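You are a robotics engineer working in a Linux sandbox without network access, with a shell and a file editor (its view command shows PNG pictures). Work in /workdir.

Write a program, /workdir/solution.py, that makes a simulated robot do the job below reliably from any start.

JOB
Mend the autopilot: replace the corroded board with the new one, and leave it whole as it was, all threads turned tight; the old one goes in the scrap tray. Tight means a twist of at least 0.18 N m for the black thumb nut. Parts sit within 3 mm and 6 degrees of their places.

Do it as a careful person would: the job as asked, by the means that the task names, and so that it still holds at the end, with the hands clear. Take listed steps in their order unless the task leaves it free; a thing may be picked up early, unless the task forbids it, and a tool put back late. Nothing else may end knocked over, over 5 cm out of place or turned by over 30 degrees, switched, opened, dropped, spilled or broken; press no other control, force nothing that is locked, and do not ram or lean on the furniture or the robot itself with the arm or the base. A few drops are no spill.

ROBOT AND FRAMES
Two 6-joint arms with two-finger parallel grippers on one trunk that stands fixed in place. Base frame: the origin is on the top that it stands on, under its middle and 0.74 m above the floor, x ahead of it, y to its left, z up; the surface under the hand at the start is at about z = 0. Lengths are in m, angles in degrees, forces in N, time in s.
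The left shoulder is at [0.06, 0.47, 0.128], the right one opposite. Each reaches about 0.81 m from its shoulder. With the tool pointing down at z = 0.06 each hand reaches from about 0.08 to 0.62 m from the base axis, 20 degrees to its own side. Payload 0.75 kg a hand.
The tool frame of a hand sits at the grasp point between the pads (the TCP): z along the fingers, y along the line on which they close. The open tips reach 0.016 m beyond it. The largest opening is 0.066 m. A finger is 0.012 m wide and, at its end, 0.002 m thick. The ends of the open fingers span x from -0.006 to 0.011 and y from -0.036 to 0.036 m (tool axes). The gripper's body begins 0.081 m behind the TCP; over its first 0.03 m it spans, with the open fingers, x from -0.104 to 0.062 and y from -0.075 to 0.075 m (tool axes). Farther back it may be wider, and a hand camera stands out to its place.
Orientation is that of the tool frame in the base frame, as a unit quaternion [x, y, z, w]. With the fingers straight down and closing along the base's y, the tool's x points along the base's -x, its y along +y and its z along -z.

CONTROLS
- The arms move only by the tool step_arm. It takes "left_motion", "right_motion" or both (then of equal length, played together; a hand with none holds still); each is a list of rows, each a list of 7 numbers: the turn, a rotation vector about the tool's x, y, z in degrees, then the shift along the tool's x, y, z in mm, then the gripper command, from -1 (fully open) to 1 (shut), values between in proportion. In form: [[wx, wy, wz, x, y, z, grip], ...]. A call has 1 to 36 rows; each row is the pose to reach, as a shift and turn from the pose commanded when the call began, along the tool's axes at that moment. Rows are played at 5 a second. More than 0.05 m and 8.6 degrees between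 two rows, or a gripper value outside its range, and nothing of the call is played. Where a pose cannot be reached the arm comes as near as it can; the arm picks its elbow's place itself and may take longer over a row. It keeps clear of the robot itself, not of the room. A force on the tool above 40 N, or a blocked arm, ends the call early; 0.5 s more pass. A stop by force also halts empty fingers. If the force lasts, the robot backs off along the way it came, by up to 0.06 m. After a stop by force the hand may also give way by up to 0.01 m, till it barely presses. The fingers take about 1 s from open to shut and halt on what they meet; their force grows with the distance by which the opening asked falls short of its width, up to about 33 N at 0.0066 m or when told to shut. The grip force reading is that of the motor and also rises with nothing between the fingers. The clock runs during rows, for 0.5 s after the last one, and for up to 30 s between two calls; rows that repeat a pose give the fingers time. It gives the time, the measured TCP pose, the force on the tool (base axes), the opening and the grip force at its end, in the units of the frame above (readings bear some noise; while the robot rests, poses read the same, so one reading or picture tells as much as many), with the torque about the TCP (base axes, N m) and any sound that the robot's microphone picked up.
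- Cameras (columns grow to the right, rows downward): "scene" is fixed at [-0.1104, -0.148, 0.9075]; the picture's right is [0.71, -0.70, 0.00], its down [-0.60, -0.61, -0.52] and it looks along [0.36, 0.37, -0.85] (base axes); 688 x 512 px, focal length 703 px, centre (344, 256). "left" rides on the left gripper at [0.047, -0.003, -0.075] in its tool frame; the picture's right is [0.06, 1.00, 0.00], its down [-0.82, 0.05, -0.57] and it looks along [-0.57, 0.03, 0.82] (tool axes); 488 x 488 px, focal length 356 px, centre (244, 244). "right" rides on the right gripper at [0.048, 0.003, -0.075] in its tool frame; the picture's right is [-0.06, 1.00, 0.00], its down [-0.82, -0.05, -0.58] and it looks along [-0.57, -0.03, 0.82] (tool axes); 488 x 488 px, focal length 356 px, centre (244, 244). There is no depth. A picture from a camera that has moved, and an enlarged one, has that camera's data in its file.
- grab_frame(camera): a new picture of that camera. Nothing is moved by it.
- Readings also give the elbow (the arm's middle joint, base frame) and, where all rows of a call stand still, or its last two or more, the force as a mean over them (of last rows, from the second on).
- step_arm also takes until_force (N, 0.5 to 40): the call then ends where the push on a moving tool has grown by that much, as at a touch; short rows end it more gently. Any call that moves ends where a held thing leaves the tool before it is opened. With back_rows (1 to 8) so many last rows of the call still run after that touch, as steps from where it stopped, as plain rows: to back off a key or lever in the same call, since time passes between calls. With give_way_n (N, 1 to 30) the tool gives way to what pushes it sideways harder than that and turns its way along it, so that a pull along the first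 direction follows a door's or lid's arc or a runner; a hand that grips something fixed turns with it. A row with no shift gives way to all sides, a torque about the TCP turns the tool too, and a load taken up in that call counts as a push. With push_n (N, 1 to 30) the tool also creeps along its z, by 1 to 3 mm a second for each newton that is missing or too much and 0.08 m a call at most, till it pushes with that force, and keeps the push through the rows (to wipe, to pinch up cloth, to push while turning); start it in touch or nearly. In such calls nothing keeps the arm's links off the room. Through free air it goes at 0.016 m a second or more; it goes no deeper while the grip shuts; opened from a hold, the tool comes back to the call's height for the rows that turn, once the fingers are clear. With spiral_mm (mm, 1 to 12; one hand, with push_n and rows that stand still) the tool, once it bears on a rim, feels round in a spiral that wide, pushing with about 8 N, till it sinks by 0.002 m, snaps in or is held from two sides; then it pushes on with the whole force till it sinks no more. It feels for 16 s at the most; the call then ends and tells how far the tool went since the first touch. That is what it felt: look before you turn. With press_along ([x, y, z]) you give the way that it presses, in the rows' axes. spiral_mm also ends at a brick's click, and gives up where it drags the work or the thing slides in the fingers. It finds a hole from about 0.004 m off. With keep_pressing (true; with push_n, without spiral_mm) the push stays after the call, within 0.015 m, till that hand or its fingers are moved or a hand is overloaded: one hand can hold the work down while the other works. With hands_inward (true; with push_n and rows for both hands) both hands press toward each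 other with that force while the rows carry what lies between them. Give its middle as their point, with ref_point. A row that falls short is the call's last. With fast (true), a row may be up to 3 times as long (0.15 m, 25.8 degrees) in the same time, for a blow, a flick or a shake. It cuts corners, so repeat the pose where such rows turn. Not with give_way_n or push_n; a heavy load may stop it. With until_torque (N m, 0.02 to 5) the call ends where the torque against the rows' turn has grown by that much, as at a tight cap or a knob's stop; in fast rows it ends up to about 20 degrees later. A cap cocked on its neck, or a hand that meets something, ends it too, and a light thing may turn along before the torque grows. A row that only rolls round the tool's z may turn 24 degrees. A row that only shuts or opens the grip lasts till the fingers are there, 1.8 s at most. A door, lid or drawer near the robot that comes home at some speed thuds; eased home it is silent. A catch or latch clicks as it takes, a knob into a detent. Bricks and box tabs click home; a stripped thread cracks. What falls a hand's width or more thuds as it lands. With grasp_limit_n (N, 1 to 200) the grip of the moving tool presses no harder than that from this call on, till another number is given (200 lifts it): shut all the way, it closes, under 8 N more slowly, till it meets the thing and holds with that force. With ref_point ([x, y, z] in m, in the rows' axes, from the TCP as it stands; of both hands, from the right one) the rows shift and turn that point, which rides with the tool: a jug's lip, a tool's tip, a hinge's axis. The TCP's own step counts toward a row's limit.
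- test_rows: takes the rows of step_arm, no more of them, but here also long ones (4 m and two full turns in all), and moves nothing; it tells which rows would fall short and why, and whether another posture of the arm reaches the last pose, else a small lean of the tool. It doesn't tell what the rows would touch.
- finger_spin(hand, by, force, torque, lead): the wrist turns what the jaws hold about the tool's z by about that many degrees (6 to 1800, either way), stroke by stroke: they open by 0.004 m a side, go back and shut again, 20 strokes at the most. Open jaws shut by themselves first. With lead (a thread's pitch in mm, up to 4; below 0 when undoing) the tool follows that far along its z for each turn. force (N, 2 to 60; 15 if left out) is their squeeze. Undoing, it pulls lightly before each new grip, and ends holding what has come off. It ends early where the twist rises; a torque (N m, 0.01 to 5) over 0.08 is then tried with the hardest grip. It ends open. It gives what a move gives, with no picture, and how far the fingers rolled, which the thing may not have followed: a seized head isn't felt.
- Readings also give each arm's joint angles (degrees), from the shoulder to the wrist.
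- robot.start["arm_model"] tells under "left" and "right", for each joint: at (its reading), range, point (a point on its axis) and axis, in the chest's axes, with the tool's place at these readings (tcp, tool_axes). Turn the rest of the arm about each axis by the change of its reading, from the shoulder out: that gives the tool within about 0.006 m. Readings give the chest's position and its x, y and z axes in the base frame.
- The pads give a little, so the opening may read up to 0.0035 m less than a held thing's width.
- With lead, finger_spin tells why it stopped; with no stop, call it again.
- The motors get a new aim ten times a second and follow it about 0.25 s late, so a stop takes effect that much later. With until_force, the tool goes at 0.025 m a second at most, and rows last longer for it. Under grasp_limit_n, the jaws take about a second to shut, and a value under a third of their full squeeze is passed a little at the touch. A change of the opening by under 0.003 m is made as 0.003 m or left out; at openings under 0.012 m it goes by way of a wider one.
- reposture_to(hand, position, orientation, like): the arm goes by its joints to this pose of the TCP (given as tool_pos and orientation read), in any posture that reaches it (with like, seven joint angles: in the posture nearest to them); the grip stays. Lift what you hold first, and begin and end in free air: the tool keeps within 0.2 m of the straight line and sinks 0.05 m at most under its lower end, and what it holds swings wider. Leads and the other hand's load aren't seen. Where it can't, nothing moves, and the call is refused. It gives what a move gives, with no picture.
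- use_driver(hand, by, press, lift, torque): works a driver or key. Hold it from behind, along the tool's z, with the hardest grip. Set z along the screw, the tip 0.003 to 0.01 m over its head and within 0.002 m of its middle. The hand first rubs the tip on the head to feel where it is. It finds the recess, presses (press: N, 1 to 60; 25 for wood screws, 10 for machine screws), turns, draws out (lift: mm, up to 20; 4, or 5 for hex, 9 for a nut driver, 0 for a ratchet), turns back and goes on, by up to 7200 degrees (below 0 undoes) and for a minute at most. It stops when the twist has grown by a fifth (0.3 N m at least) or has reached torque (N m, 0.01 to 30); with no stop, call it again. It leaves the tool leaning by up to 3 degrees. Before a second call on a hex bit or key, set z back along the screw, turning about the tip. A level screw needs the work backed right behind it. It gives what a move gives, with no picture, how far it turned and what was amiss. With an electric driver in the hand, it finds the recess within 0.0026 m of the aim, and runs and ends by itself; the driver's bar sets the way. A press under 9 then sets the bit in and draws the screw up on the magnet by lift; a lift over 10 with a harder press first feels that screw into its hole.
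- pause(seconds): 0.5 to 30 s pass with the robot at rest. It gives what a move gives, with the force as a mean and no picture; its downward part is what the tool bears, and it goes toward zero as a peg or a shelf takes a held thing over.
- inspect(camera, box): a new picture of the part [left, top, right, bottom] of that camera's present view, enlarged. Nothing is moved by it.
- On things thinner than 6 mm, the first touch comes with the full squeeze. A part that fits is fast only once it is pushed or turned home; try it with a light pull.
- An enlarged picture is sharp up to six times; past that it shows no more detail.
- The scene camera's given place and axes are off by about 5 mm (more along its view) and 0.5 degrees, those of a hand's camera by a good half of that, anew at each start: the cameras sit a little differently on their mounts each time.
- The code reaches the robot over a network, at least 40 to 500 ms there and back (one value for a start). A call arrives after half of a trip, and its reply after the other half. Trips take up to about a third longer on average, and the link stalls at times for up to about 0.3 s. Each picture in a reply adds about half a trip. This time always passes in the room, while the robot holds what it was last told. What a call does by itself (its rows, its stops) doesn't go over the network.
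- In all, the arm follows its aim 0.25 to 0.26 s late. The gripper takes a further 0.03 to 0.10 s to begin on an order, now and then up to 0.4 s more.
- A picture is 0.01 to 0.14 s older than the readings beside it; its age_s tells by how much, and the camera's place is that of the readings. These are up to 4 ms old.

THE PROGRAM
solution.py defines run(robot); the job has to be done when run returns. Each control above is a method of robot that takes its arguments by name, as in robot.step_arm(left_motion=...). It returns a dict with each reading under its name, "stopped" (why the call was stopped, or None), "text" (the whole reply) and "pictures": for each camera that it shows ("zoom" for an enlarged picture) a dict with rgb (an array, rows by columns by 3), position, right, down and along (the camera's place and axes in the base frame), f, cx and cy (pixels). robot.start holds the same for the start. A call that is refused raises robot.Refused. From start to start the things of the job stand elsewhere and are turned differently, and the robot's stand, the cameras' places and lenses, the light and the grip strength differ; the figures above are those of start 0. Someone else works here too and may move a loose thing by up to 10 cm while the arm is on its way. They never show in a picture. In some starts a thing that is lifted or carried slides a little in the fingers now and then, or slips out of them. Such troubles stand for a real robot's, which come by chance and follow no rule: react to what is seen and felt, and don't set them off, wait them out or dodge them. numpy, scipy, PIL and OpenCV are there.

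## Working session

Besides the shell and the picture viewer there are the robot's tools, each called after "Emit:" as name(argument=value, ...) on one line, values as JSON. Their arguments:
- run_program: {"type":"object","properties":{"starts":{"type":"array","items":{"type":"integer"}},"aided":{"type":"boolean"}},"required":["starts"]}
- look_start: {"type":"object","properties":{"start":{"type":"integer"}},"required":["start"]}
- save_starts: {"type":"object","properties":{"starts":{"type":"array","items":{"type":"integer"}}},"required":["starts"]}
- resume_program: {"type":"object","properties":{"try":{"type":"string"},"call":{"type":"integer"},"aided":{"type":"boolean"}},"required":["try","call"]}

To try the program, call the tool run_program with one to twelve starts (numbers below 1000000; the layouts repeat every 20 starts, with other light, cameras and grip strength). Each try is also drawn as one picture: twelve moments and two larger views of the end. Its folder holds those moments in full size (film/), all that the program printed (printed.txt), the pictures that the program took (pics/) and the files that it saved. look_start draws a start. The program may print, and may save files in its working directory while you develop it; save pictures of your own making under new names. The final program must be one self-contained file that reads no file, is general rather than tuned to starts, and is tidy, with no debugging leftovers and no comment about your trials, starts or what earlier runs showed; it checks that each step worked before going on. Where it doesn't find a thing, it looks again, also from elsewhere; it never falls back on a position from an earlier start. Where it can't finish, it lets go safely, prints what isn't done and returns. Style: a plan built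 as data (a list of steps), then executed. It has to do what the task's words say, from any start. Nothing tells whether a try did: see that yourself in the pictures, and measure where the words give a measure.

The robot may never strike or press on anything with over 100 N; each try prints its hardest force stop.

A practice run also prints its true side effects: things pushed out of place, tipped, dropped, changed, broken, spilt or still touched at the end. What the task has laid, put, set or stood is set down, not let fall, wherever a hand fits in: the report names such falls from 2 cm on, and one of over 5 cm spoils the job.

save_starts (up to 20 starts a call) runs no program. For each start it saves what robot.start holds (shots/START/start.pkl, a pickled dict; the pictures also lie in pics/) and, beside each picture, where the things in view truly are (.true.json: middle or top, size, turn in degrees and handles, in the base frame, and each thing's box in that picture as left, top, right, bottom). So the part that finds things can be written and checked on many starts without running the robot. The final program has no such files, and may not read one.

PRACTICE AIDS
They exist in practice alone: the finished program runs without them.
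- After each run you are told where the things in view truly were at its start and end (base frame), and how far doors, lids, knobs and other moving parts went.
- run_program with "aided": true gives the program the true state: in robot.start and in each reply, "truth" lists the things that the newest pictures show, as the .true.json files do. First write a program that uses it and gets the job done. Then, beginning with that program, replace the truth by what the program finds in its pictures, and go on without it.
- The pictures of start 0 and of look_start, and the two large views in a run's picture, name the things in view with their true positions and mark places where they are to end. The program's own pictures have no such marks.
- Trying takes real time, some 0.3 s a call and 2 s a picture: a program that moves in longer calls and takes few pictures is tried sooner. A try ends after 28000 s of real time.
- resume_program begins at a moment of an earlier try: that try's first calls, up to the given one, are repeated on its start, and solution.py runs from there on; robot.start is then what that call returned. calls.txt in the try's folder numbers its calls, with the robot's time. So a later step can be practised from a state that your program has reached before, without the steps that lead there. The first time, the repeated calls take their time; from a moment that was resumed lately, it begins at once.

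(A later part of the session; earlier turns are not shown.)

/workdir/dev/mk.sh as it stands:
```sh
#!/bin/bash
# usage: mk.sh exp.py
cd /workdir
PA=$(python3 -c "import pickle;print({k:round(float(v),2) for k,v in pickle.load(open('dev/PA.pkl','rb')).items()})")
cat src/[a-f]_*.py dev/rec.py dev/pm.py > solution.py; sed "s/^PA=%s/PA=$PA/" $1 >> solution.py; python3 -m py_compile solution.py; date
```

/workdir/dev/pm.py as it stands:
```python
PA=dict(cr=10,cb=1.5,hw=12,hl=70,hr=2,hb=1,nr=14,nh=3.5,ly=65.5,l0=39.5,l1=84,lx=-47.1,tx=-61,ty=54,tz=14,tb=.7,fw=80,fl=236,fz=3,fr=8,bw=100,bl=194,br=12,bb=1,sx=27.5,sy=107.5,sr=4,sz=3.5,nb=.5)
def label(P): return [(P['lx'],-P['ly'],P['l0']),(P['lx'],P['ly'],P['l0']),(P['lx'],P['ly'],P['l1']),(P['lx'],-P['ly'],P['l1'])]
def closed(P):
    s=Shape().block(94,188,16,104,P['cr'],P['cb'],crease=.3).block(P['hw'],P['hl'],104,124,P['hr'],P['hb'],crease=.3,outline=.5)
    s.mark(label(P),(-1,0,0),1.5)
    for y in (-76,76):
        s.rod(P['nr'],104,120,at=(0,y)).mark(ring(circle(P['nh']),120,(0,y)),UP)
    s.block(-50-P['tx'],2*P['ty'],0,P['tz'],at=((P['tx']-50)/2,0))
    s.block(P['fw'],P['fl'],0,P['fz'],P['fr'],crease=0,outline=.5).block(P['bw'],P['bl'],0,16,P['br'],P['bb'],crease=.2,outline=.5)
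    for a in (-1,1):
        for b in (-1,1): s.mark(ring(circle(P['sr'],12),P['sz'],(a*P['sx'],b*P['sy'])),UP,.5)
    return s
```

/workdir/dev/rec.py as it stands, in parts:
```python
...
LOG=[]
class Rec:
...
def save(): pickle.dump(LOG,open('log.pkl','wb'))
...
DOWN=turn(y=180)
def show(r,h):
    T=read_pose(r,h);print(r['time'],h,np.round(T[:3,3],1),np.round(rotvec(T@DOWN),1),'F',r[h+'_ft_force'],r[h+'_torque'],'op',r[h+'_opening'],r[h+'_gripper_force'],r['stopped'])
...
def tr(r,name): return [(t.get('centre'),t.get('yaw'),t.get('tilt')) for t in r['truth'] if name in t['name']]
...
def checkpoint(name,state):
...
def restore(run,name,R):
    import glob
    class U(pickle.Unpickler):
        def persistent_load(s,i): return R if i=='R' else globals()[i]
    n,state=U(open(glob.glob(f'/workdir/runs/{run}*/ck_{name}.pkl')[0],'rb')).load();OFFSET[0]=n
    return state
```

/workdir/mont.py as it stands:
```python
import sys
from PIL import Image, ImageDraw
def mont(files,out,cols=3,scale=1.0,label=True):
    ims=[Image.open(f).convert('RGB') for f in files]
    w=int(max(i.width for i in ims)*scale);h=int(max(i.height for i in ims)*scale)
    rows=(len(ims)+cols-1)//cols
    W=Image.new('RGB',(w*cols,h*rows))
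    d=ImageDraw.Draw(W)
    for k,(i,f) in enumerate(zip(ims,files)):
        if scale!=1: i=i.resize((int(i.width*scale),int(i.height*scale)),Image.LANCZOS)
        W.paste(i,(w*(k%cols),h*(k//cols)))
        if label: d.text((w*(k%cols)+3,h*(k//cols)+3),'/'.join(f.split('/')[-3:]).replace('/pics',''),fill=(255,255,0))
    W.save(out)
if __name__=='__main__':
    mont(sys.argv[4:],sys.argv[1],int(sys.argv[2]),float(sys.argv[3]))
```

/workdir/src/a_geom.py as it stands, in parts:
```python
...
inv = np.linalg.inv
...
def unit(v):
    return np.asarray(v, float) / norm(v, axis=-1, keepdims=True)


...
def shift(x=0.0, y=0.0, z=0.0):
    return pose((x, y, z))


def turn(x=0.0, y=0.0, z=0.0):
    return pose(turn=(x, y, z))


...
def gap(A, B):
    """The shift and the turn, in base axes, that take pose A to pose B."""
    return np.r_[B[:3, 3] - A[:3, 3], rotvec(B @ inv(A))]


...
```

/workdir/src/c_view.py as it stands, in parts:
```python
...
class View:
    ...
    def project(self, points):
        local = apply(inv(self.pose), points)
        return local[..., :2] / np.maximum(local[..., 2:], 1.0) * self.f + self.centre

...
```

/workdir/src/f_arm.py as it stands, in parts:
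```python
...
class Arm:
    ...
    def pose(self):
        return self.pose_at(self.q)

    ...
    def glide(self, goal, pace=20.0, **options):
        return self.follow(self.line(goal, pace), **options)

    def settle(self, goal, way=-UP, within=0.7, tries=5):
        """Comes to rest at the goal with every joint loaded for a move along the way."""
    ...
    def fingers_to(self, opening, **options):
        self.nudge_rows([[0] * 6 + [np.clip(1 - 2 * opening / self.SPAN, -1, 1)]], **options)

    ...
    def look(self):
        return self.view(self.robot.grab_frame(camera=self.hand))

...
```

View /tmp/m.png

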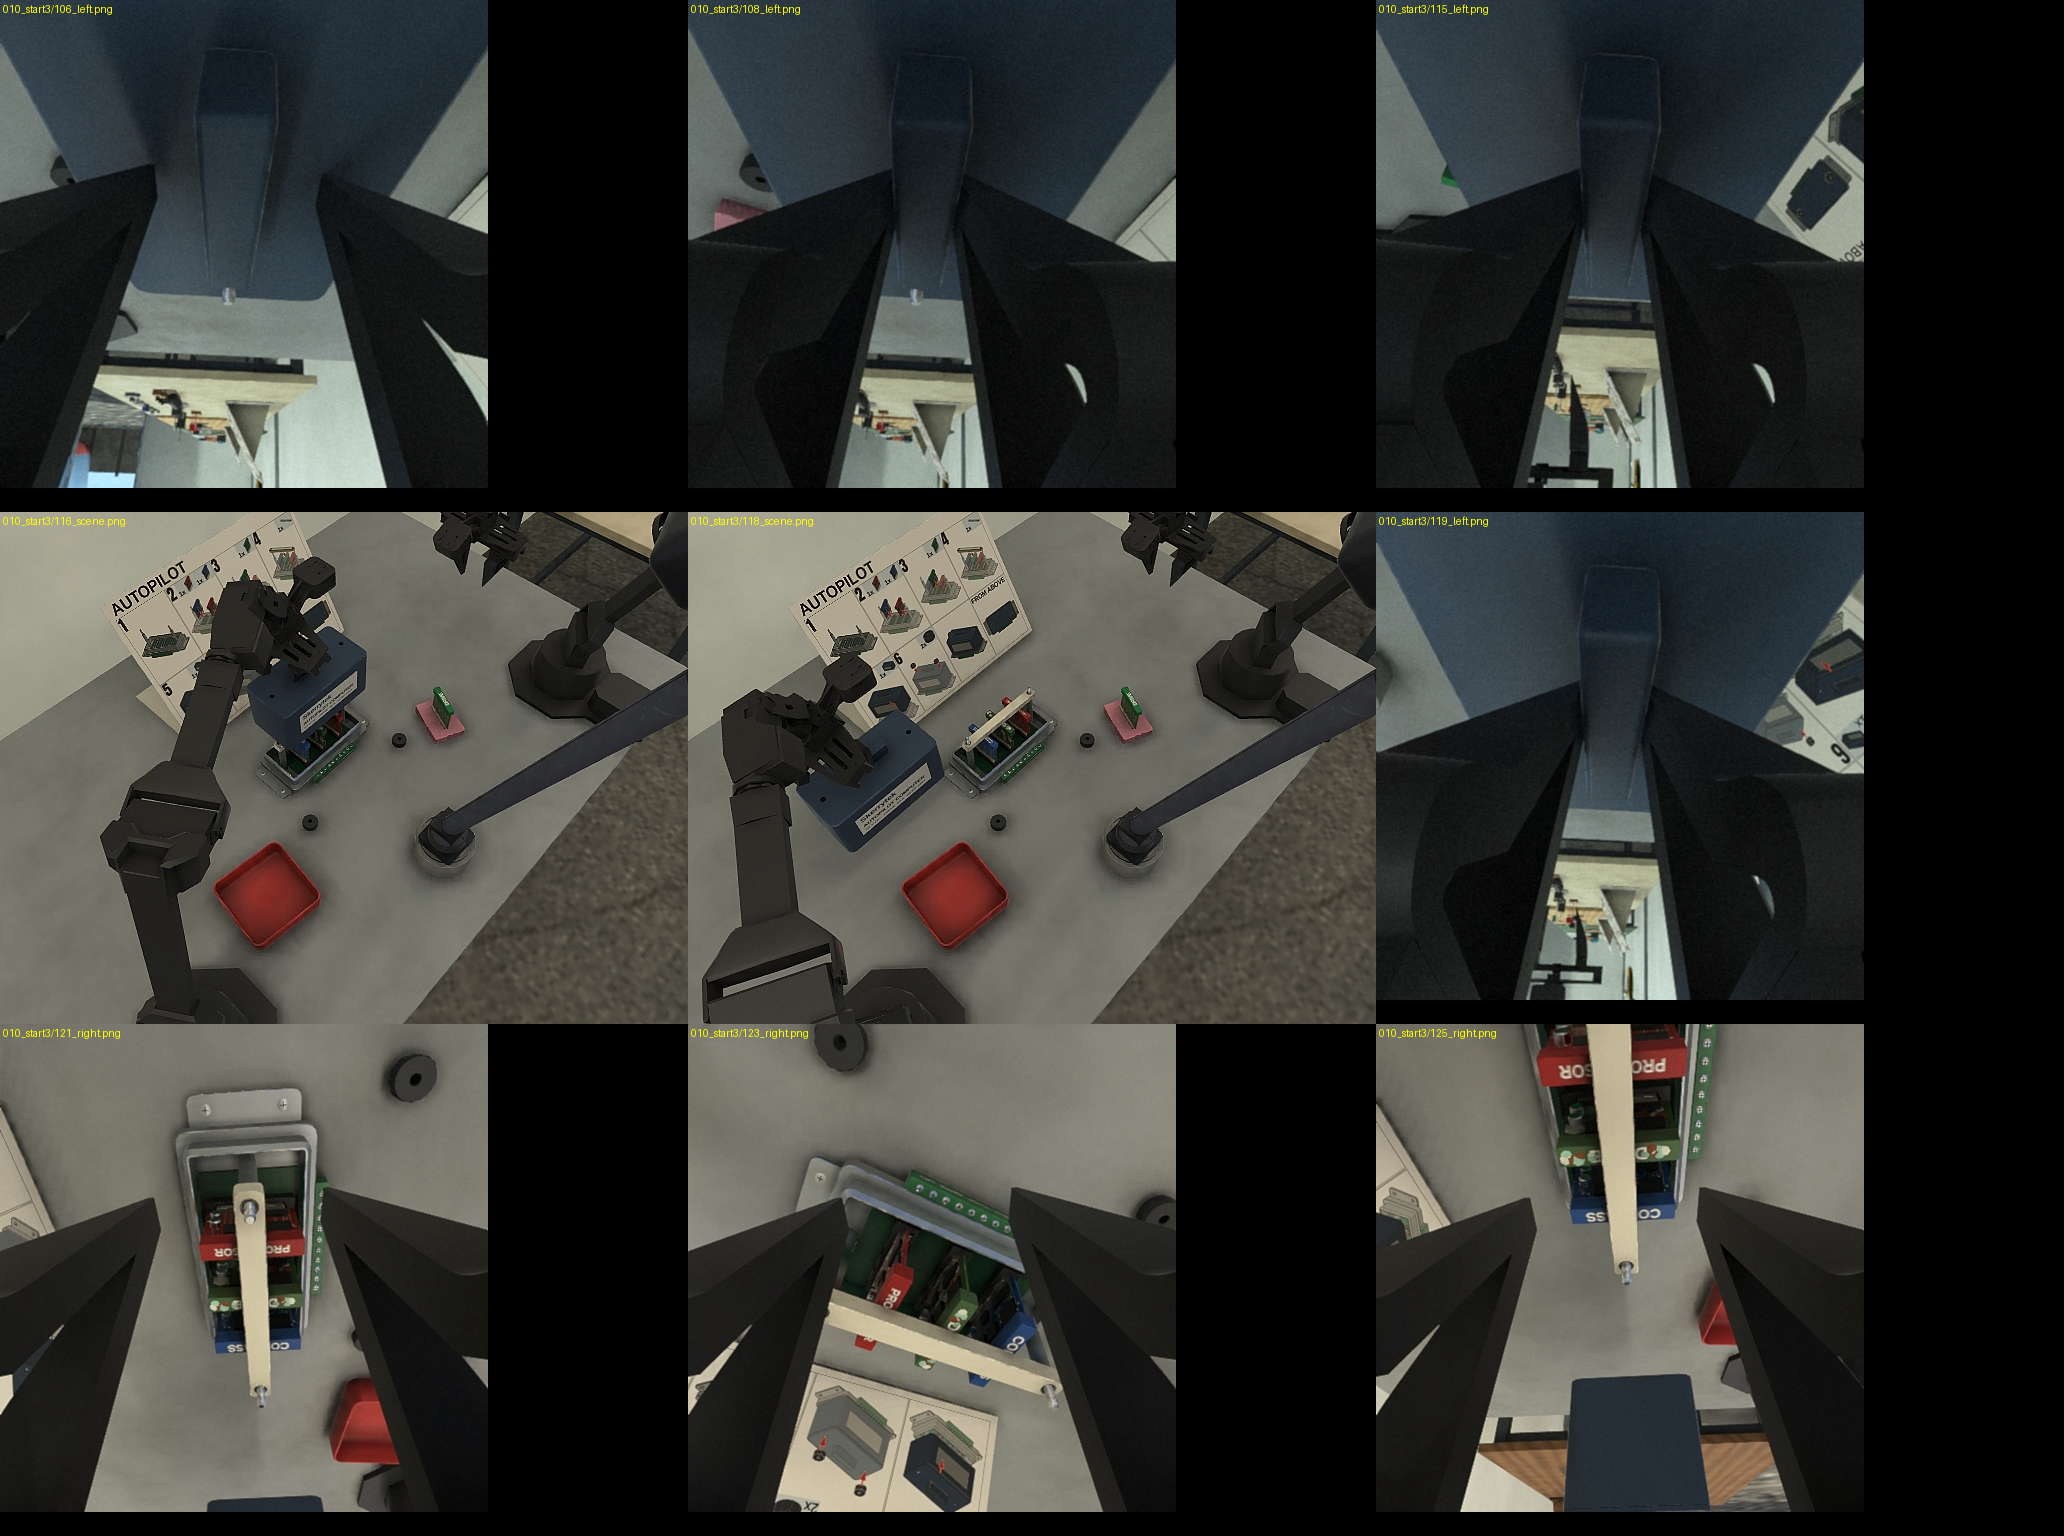

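```bash
cd /workdir; cat > dev/e7.py <<'EOF'
PA=%s
def run(robot):
    R=Rec(robot);A=restore('010','lifted',R);T=shift(310,0,0)
    a,b=A['left'],A['right']
    def zoom(x,pt,half):
        v=x.look();u=v.project(np.array(pt,float));u=np.clip(u,half,487-half)
        R.inspect(camera=x.hand,box=[int(u[0]-half),int(u[1]-half),int(u[0]+half),int(u[1]+half)])
    try:
        P=shift(320,290,107)@turn(x=-25)@turn(z=-90)@DOWN
        a.glide(shift(z=25)@P);a.look()
        print(a.glide(shift(z=-10)@P,4,until_force=6),a.pose[:3,3],a.force,tr(a.reply,'cover'))
        a.fingers_to(66);a.glide(shift(z=50)@P);a.look();a.glide(shift(0,60,90)@P@turn(y=25));a.look();print(tr(LOG[-1][2],'cover'))
        checkpoint('coverdown',A)
        def eye(x,at,frm,up):
            z=unit(np.array(at,float)-frm);r=unit(np.cross(z,up));C=pose(frm,np.c_[r,np.cross(z,r),z])@turn(x=-0)
            return C@inv(x.mount)
        for P,pt,half in ((shift(0,-76,135)@turn(z=90),(310,-76,100),50),(shift(-30,-130,110)@turn(x=15)@turn(z=70),(310,-76,60),100),
                  (shift(-90,0,120)@turn(y=-10),(310,0,50),120),(shift(-110,-60,70)@turn(y=-20),(310,-60,40),120),(shift(0,-160,60)@turn(x=15)@turn(z=90),(310,-90,30),120),(shift(0,-60,200)@turn(x=5)@turn(z=90),(310,0,60),100)):
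            b.glide(shift(z=40)@T@P@DOWN) if P[2,3]<100 else None
            b.glide(T@P@DOWN);zoom(b,pt,half)
            b.glide(shift(z=70)@T@P@DOWN) if P[2,3]<100 else None
        # new board
        N=shift(175,-212,0)@turn(z=-25)
        for P in (shift(0,0,170)@turn(z=90),shift(0,-70,110)@turn(x=10)@turn(z=90),shift(-40,0,130),shift(20,0,130)@turn(z=180),shift(0,60,120)@turn(z=180)@turn(z=60)):
            try: b.glide(N@P@DOWN);zoom(b,(175,-212,40),80)
            except Stuck as e: print(e)
        b.glide(shift(250,-300,230)@turn(z=150)@DOWN)
        b.glide(shift(250,-300,230)@turn(z=90)@DOWN)
        for P,pt,half in ((shift(0,150,200)@turn(z=-90),(310,76,80),100),(shift(20,130,110)@turn(x=-10)@turn(z=-110),(310,50,60),120),(shift(0,50,140)@turn(z=-90),(310,0,80),100)):
            a.glide(T@P@DOWN);zoom(a,pt,half)
        checkpoint('looked',A)
        G=T@shift(0,0,104)@turn(z=-90)@DOWN
        a.fingers_to(40);a.glide(shift(z=20)@G);a.look();a.glide(G,8);a.settle(G);a.look();a.fingers_to(0);show(a.reply,'left');a.look()
        for z in (10,40):
            a.glide(shift(z=z)@G,8);show(a.reply,'left');print(gap(a.pose,shift(z=z)@G),tr(a.reply,'bar'))
        a.look()
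        P=shift(420,170,18)@turn(z=-90)@DOWN
        a.glide(shift(z=130)@P);a.glide(shift(z=20)@P);a.look()
        print(a.glide(shift(z=-10)@P,4,until_force=5),a.pose[:3,3],a.force,tr(a.reply,'bar'))
        a.fingers_to(66);a.glide(shift(z=50)@P);zoom(a,(420,170,10),120);a.glide(shift(0,30,130)@P);zoom(a,(420,170,10),120)
        for P,pt,half in ((shift(0,130,150)@turn(z=-90),(310,76,80),60),(shift(0,30,150)@turn(z=-90),(310,0,80),100)):
            a.glide(T@P@DOWN);zoom(a,pt,half)
        checkpoint('baroff',A)
    finally: save()
EOF
dev/mk.sh dev/e7.py
```

```text
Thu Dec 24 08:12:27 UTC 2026
```

Emit:
resume_program(try="010_start3", call=89, aided=true)

```text
start 3: the program ran to its end; ended at 454 s after 86 calls; force stops 0; side effects: none; picture: runs/011_start3/film.png
truly, at the start (base frame, m): autopilot cover middle [0.31, 0.0, 0.07], turned -90.0 degrees; new board middle [0.175, -0.212, 0.038], turned -115.0 degrees; black thumb nut middle [0.31, 0.076, 0.112], turned -90.0 degrees; black thumb nut middle [0.31, -0.076, 0.112], turned -90.0 degrees; scrap tray top [0.153, 0.261, 0.004], turned -97.0 degrees; board stand middle [0.175, -0.212, 0.008], turned -115.0 degrees; scrap tray middle [0.153, 0.261, 0.018], turned -97.0 degrees; leaflet middle [0.572, -0.051, 0.133], turned -89.0 degrees
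truly, at the end (base frame, m): retaining bar middle [0.423, 0.169, 0.006], turned -90.0 degrees; autopilot cover middle [0.346, 0.292, 0.054], turned -91.0 degrees; compass board middle [0.31, 0.042, 0.053], turned -90.0 degrees; processor board middle [0.31, -0.042, 0.053], turned -90.0 degrees; new board middle [0.175, -0.212, 0.038], turned -115.0 degrees; black thumb nut middle [0.199, 0.12, 0.008], turned 154.0 degrees; black thumb nut middle [0.199, -0.119, 0.008], turned -140.0 degrees; corroded board middle [0.31, 0.0, 0.053], turned -90.0 degrees; scrap tray top [0.153, 0.261, 0.004], turned -97.0 degrees; board stand middle [0.175, -0.212, 0.008], turned -115.0 degrees; leaflet middle [0.572, -0.051, 0.133], turned -89.0 degrees; scrap tray middle [0.153, 0.261, 0.018], turned -97.0 degrees
stopped in row 13 (left hand): the force on the tool changed by as much as was asked; the commanded pose now lies on the row's line, as far along as the tool got [321.32 288.92 104.77] [-0.1 -1.6  0. ] [([0.325, 0.287, 0.054], -90.0, 0)]
[([0.348, 0.288, 0.054], -90.0, 0)]
CHECKPOINT coverdown call 97
CHECKPOINT looked call 146
420.2 left [310.2   3.7 105. ] [ -1.    0.9 -87.1] F [1.3, -1.3, 6.0] [0.29, 0.04, 0.08] op 0.0148 29.0 None
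422.6 left [309.8   3.2 118.4] [ -1.1   0.9 -87.2] F [-0.9, 3.2, -4.6] [-0.11, -0.02, 0.0] op 0.0148 29.1 None
[-0.41 -0.76 -2.29 -0.32 -0.05  0.05] [([0.311, -0.001, 0.106], -90.0, 0)]
425.1 left [309.2   2.3 147.9] [ -1.4   0.1 -87.3] F [-0.5, 2.5, -3.7] [-0.04, -0.07, 0.05] op 0.0148 28.8 None
[ 0.19  0.36 -1.88  0.32  0.29  0.03] [([0.31, -0.002, 0.136], -90.0, 1)]
stopped in row 11 (left hand): the force on the tool changed by as much as was asked; the commanded pose now lies on the row's line, as far along as the tool got [420.17 170.84  15.12] [-1.2  0.6  0.6] [([0.423, 0.169, 0.006], -90.0, 0)]
CHECKPOINT baroff call 175
```

```bash
cd /workdir; ls runs/011_start3/pics/*.png | wc -l; F=($(ls runs/011_start3/pics/*.png | grep -v 000_)); echo ${F[@]##*/}; python3 mont.py /tmp/m.png 4 1.0 ${F[@]:3:12}; python3 mont.py /tmp/m2.png 4 1.0 ${F[@]:15:16};python3 mont.py /tmp/m3.png 4 1.0 ${F[@]:31:16}
```

```text
45
121_left.png 124_left.png 128_left.png 130_left.png 133_right.png 134_zoom.png 136_right.png 137_zoom.png 139_right.png 140_zoom.png 143_right.png 144_zoom.png 149_right.png 150_zoom.png 153_right.png 154_zoom.png 157_right.png 158_zoom.png 160_right.png 161_zoom.png 163_right.png 164_zoom.png 168_right.png 169_zoom.png 171_right.png 172_zoom.png 177_left.png 178_zoom.png 180_left.png 181_zoom.png 183_left.png 184_zoom.png 187_left.png 191_left.png 194_left.png 197_left.png 200_left.png 204_left.png 205_zoom.png 208_left.png 209_zoom.png 211_left.png 212_zoom.png 214_left.png 215_zoom.png
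```

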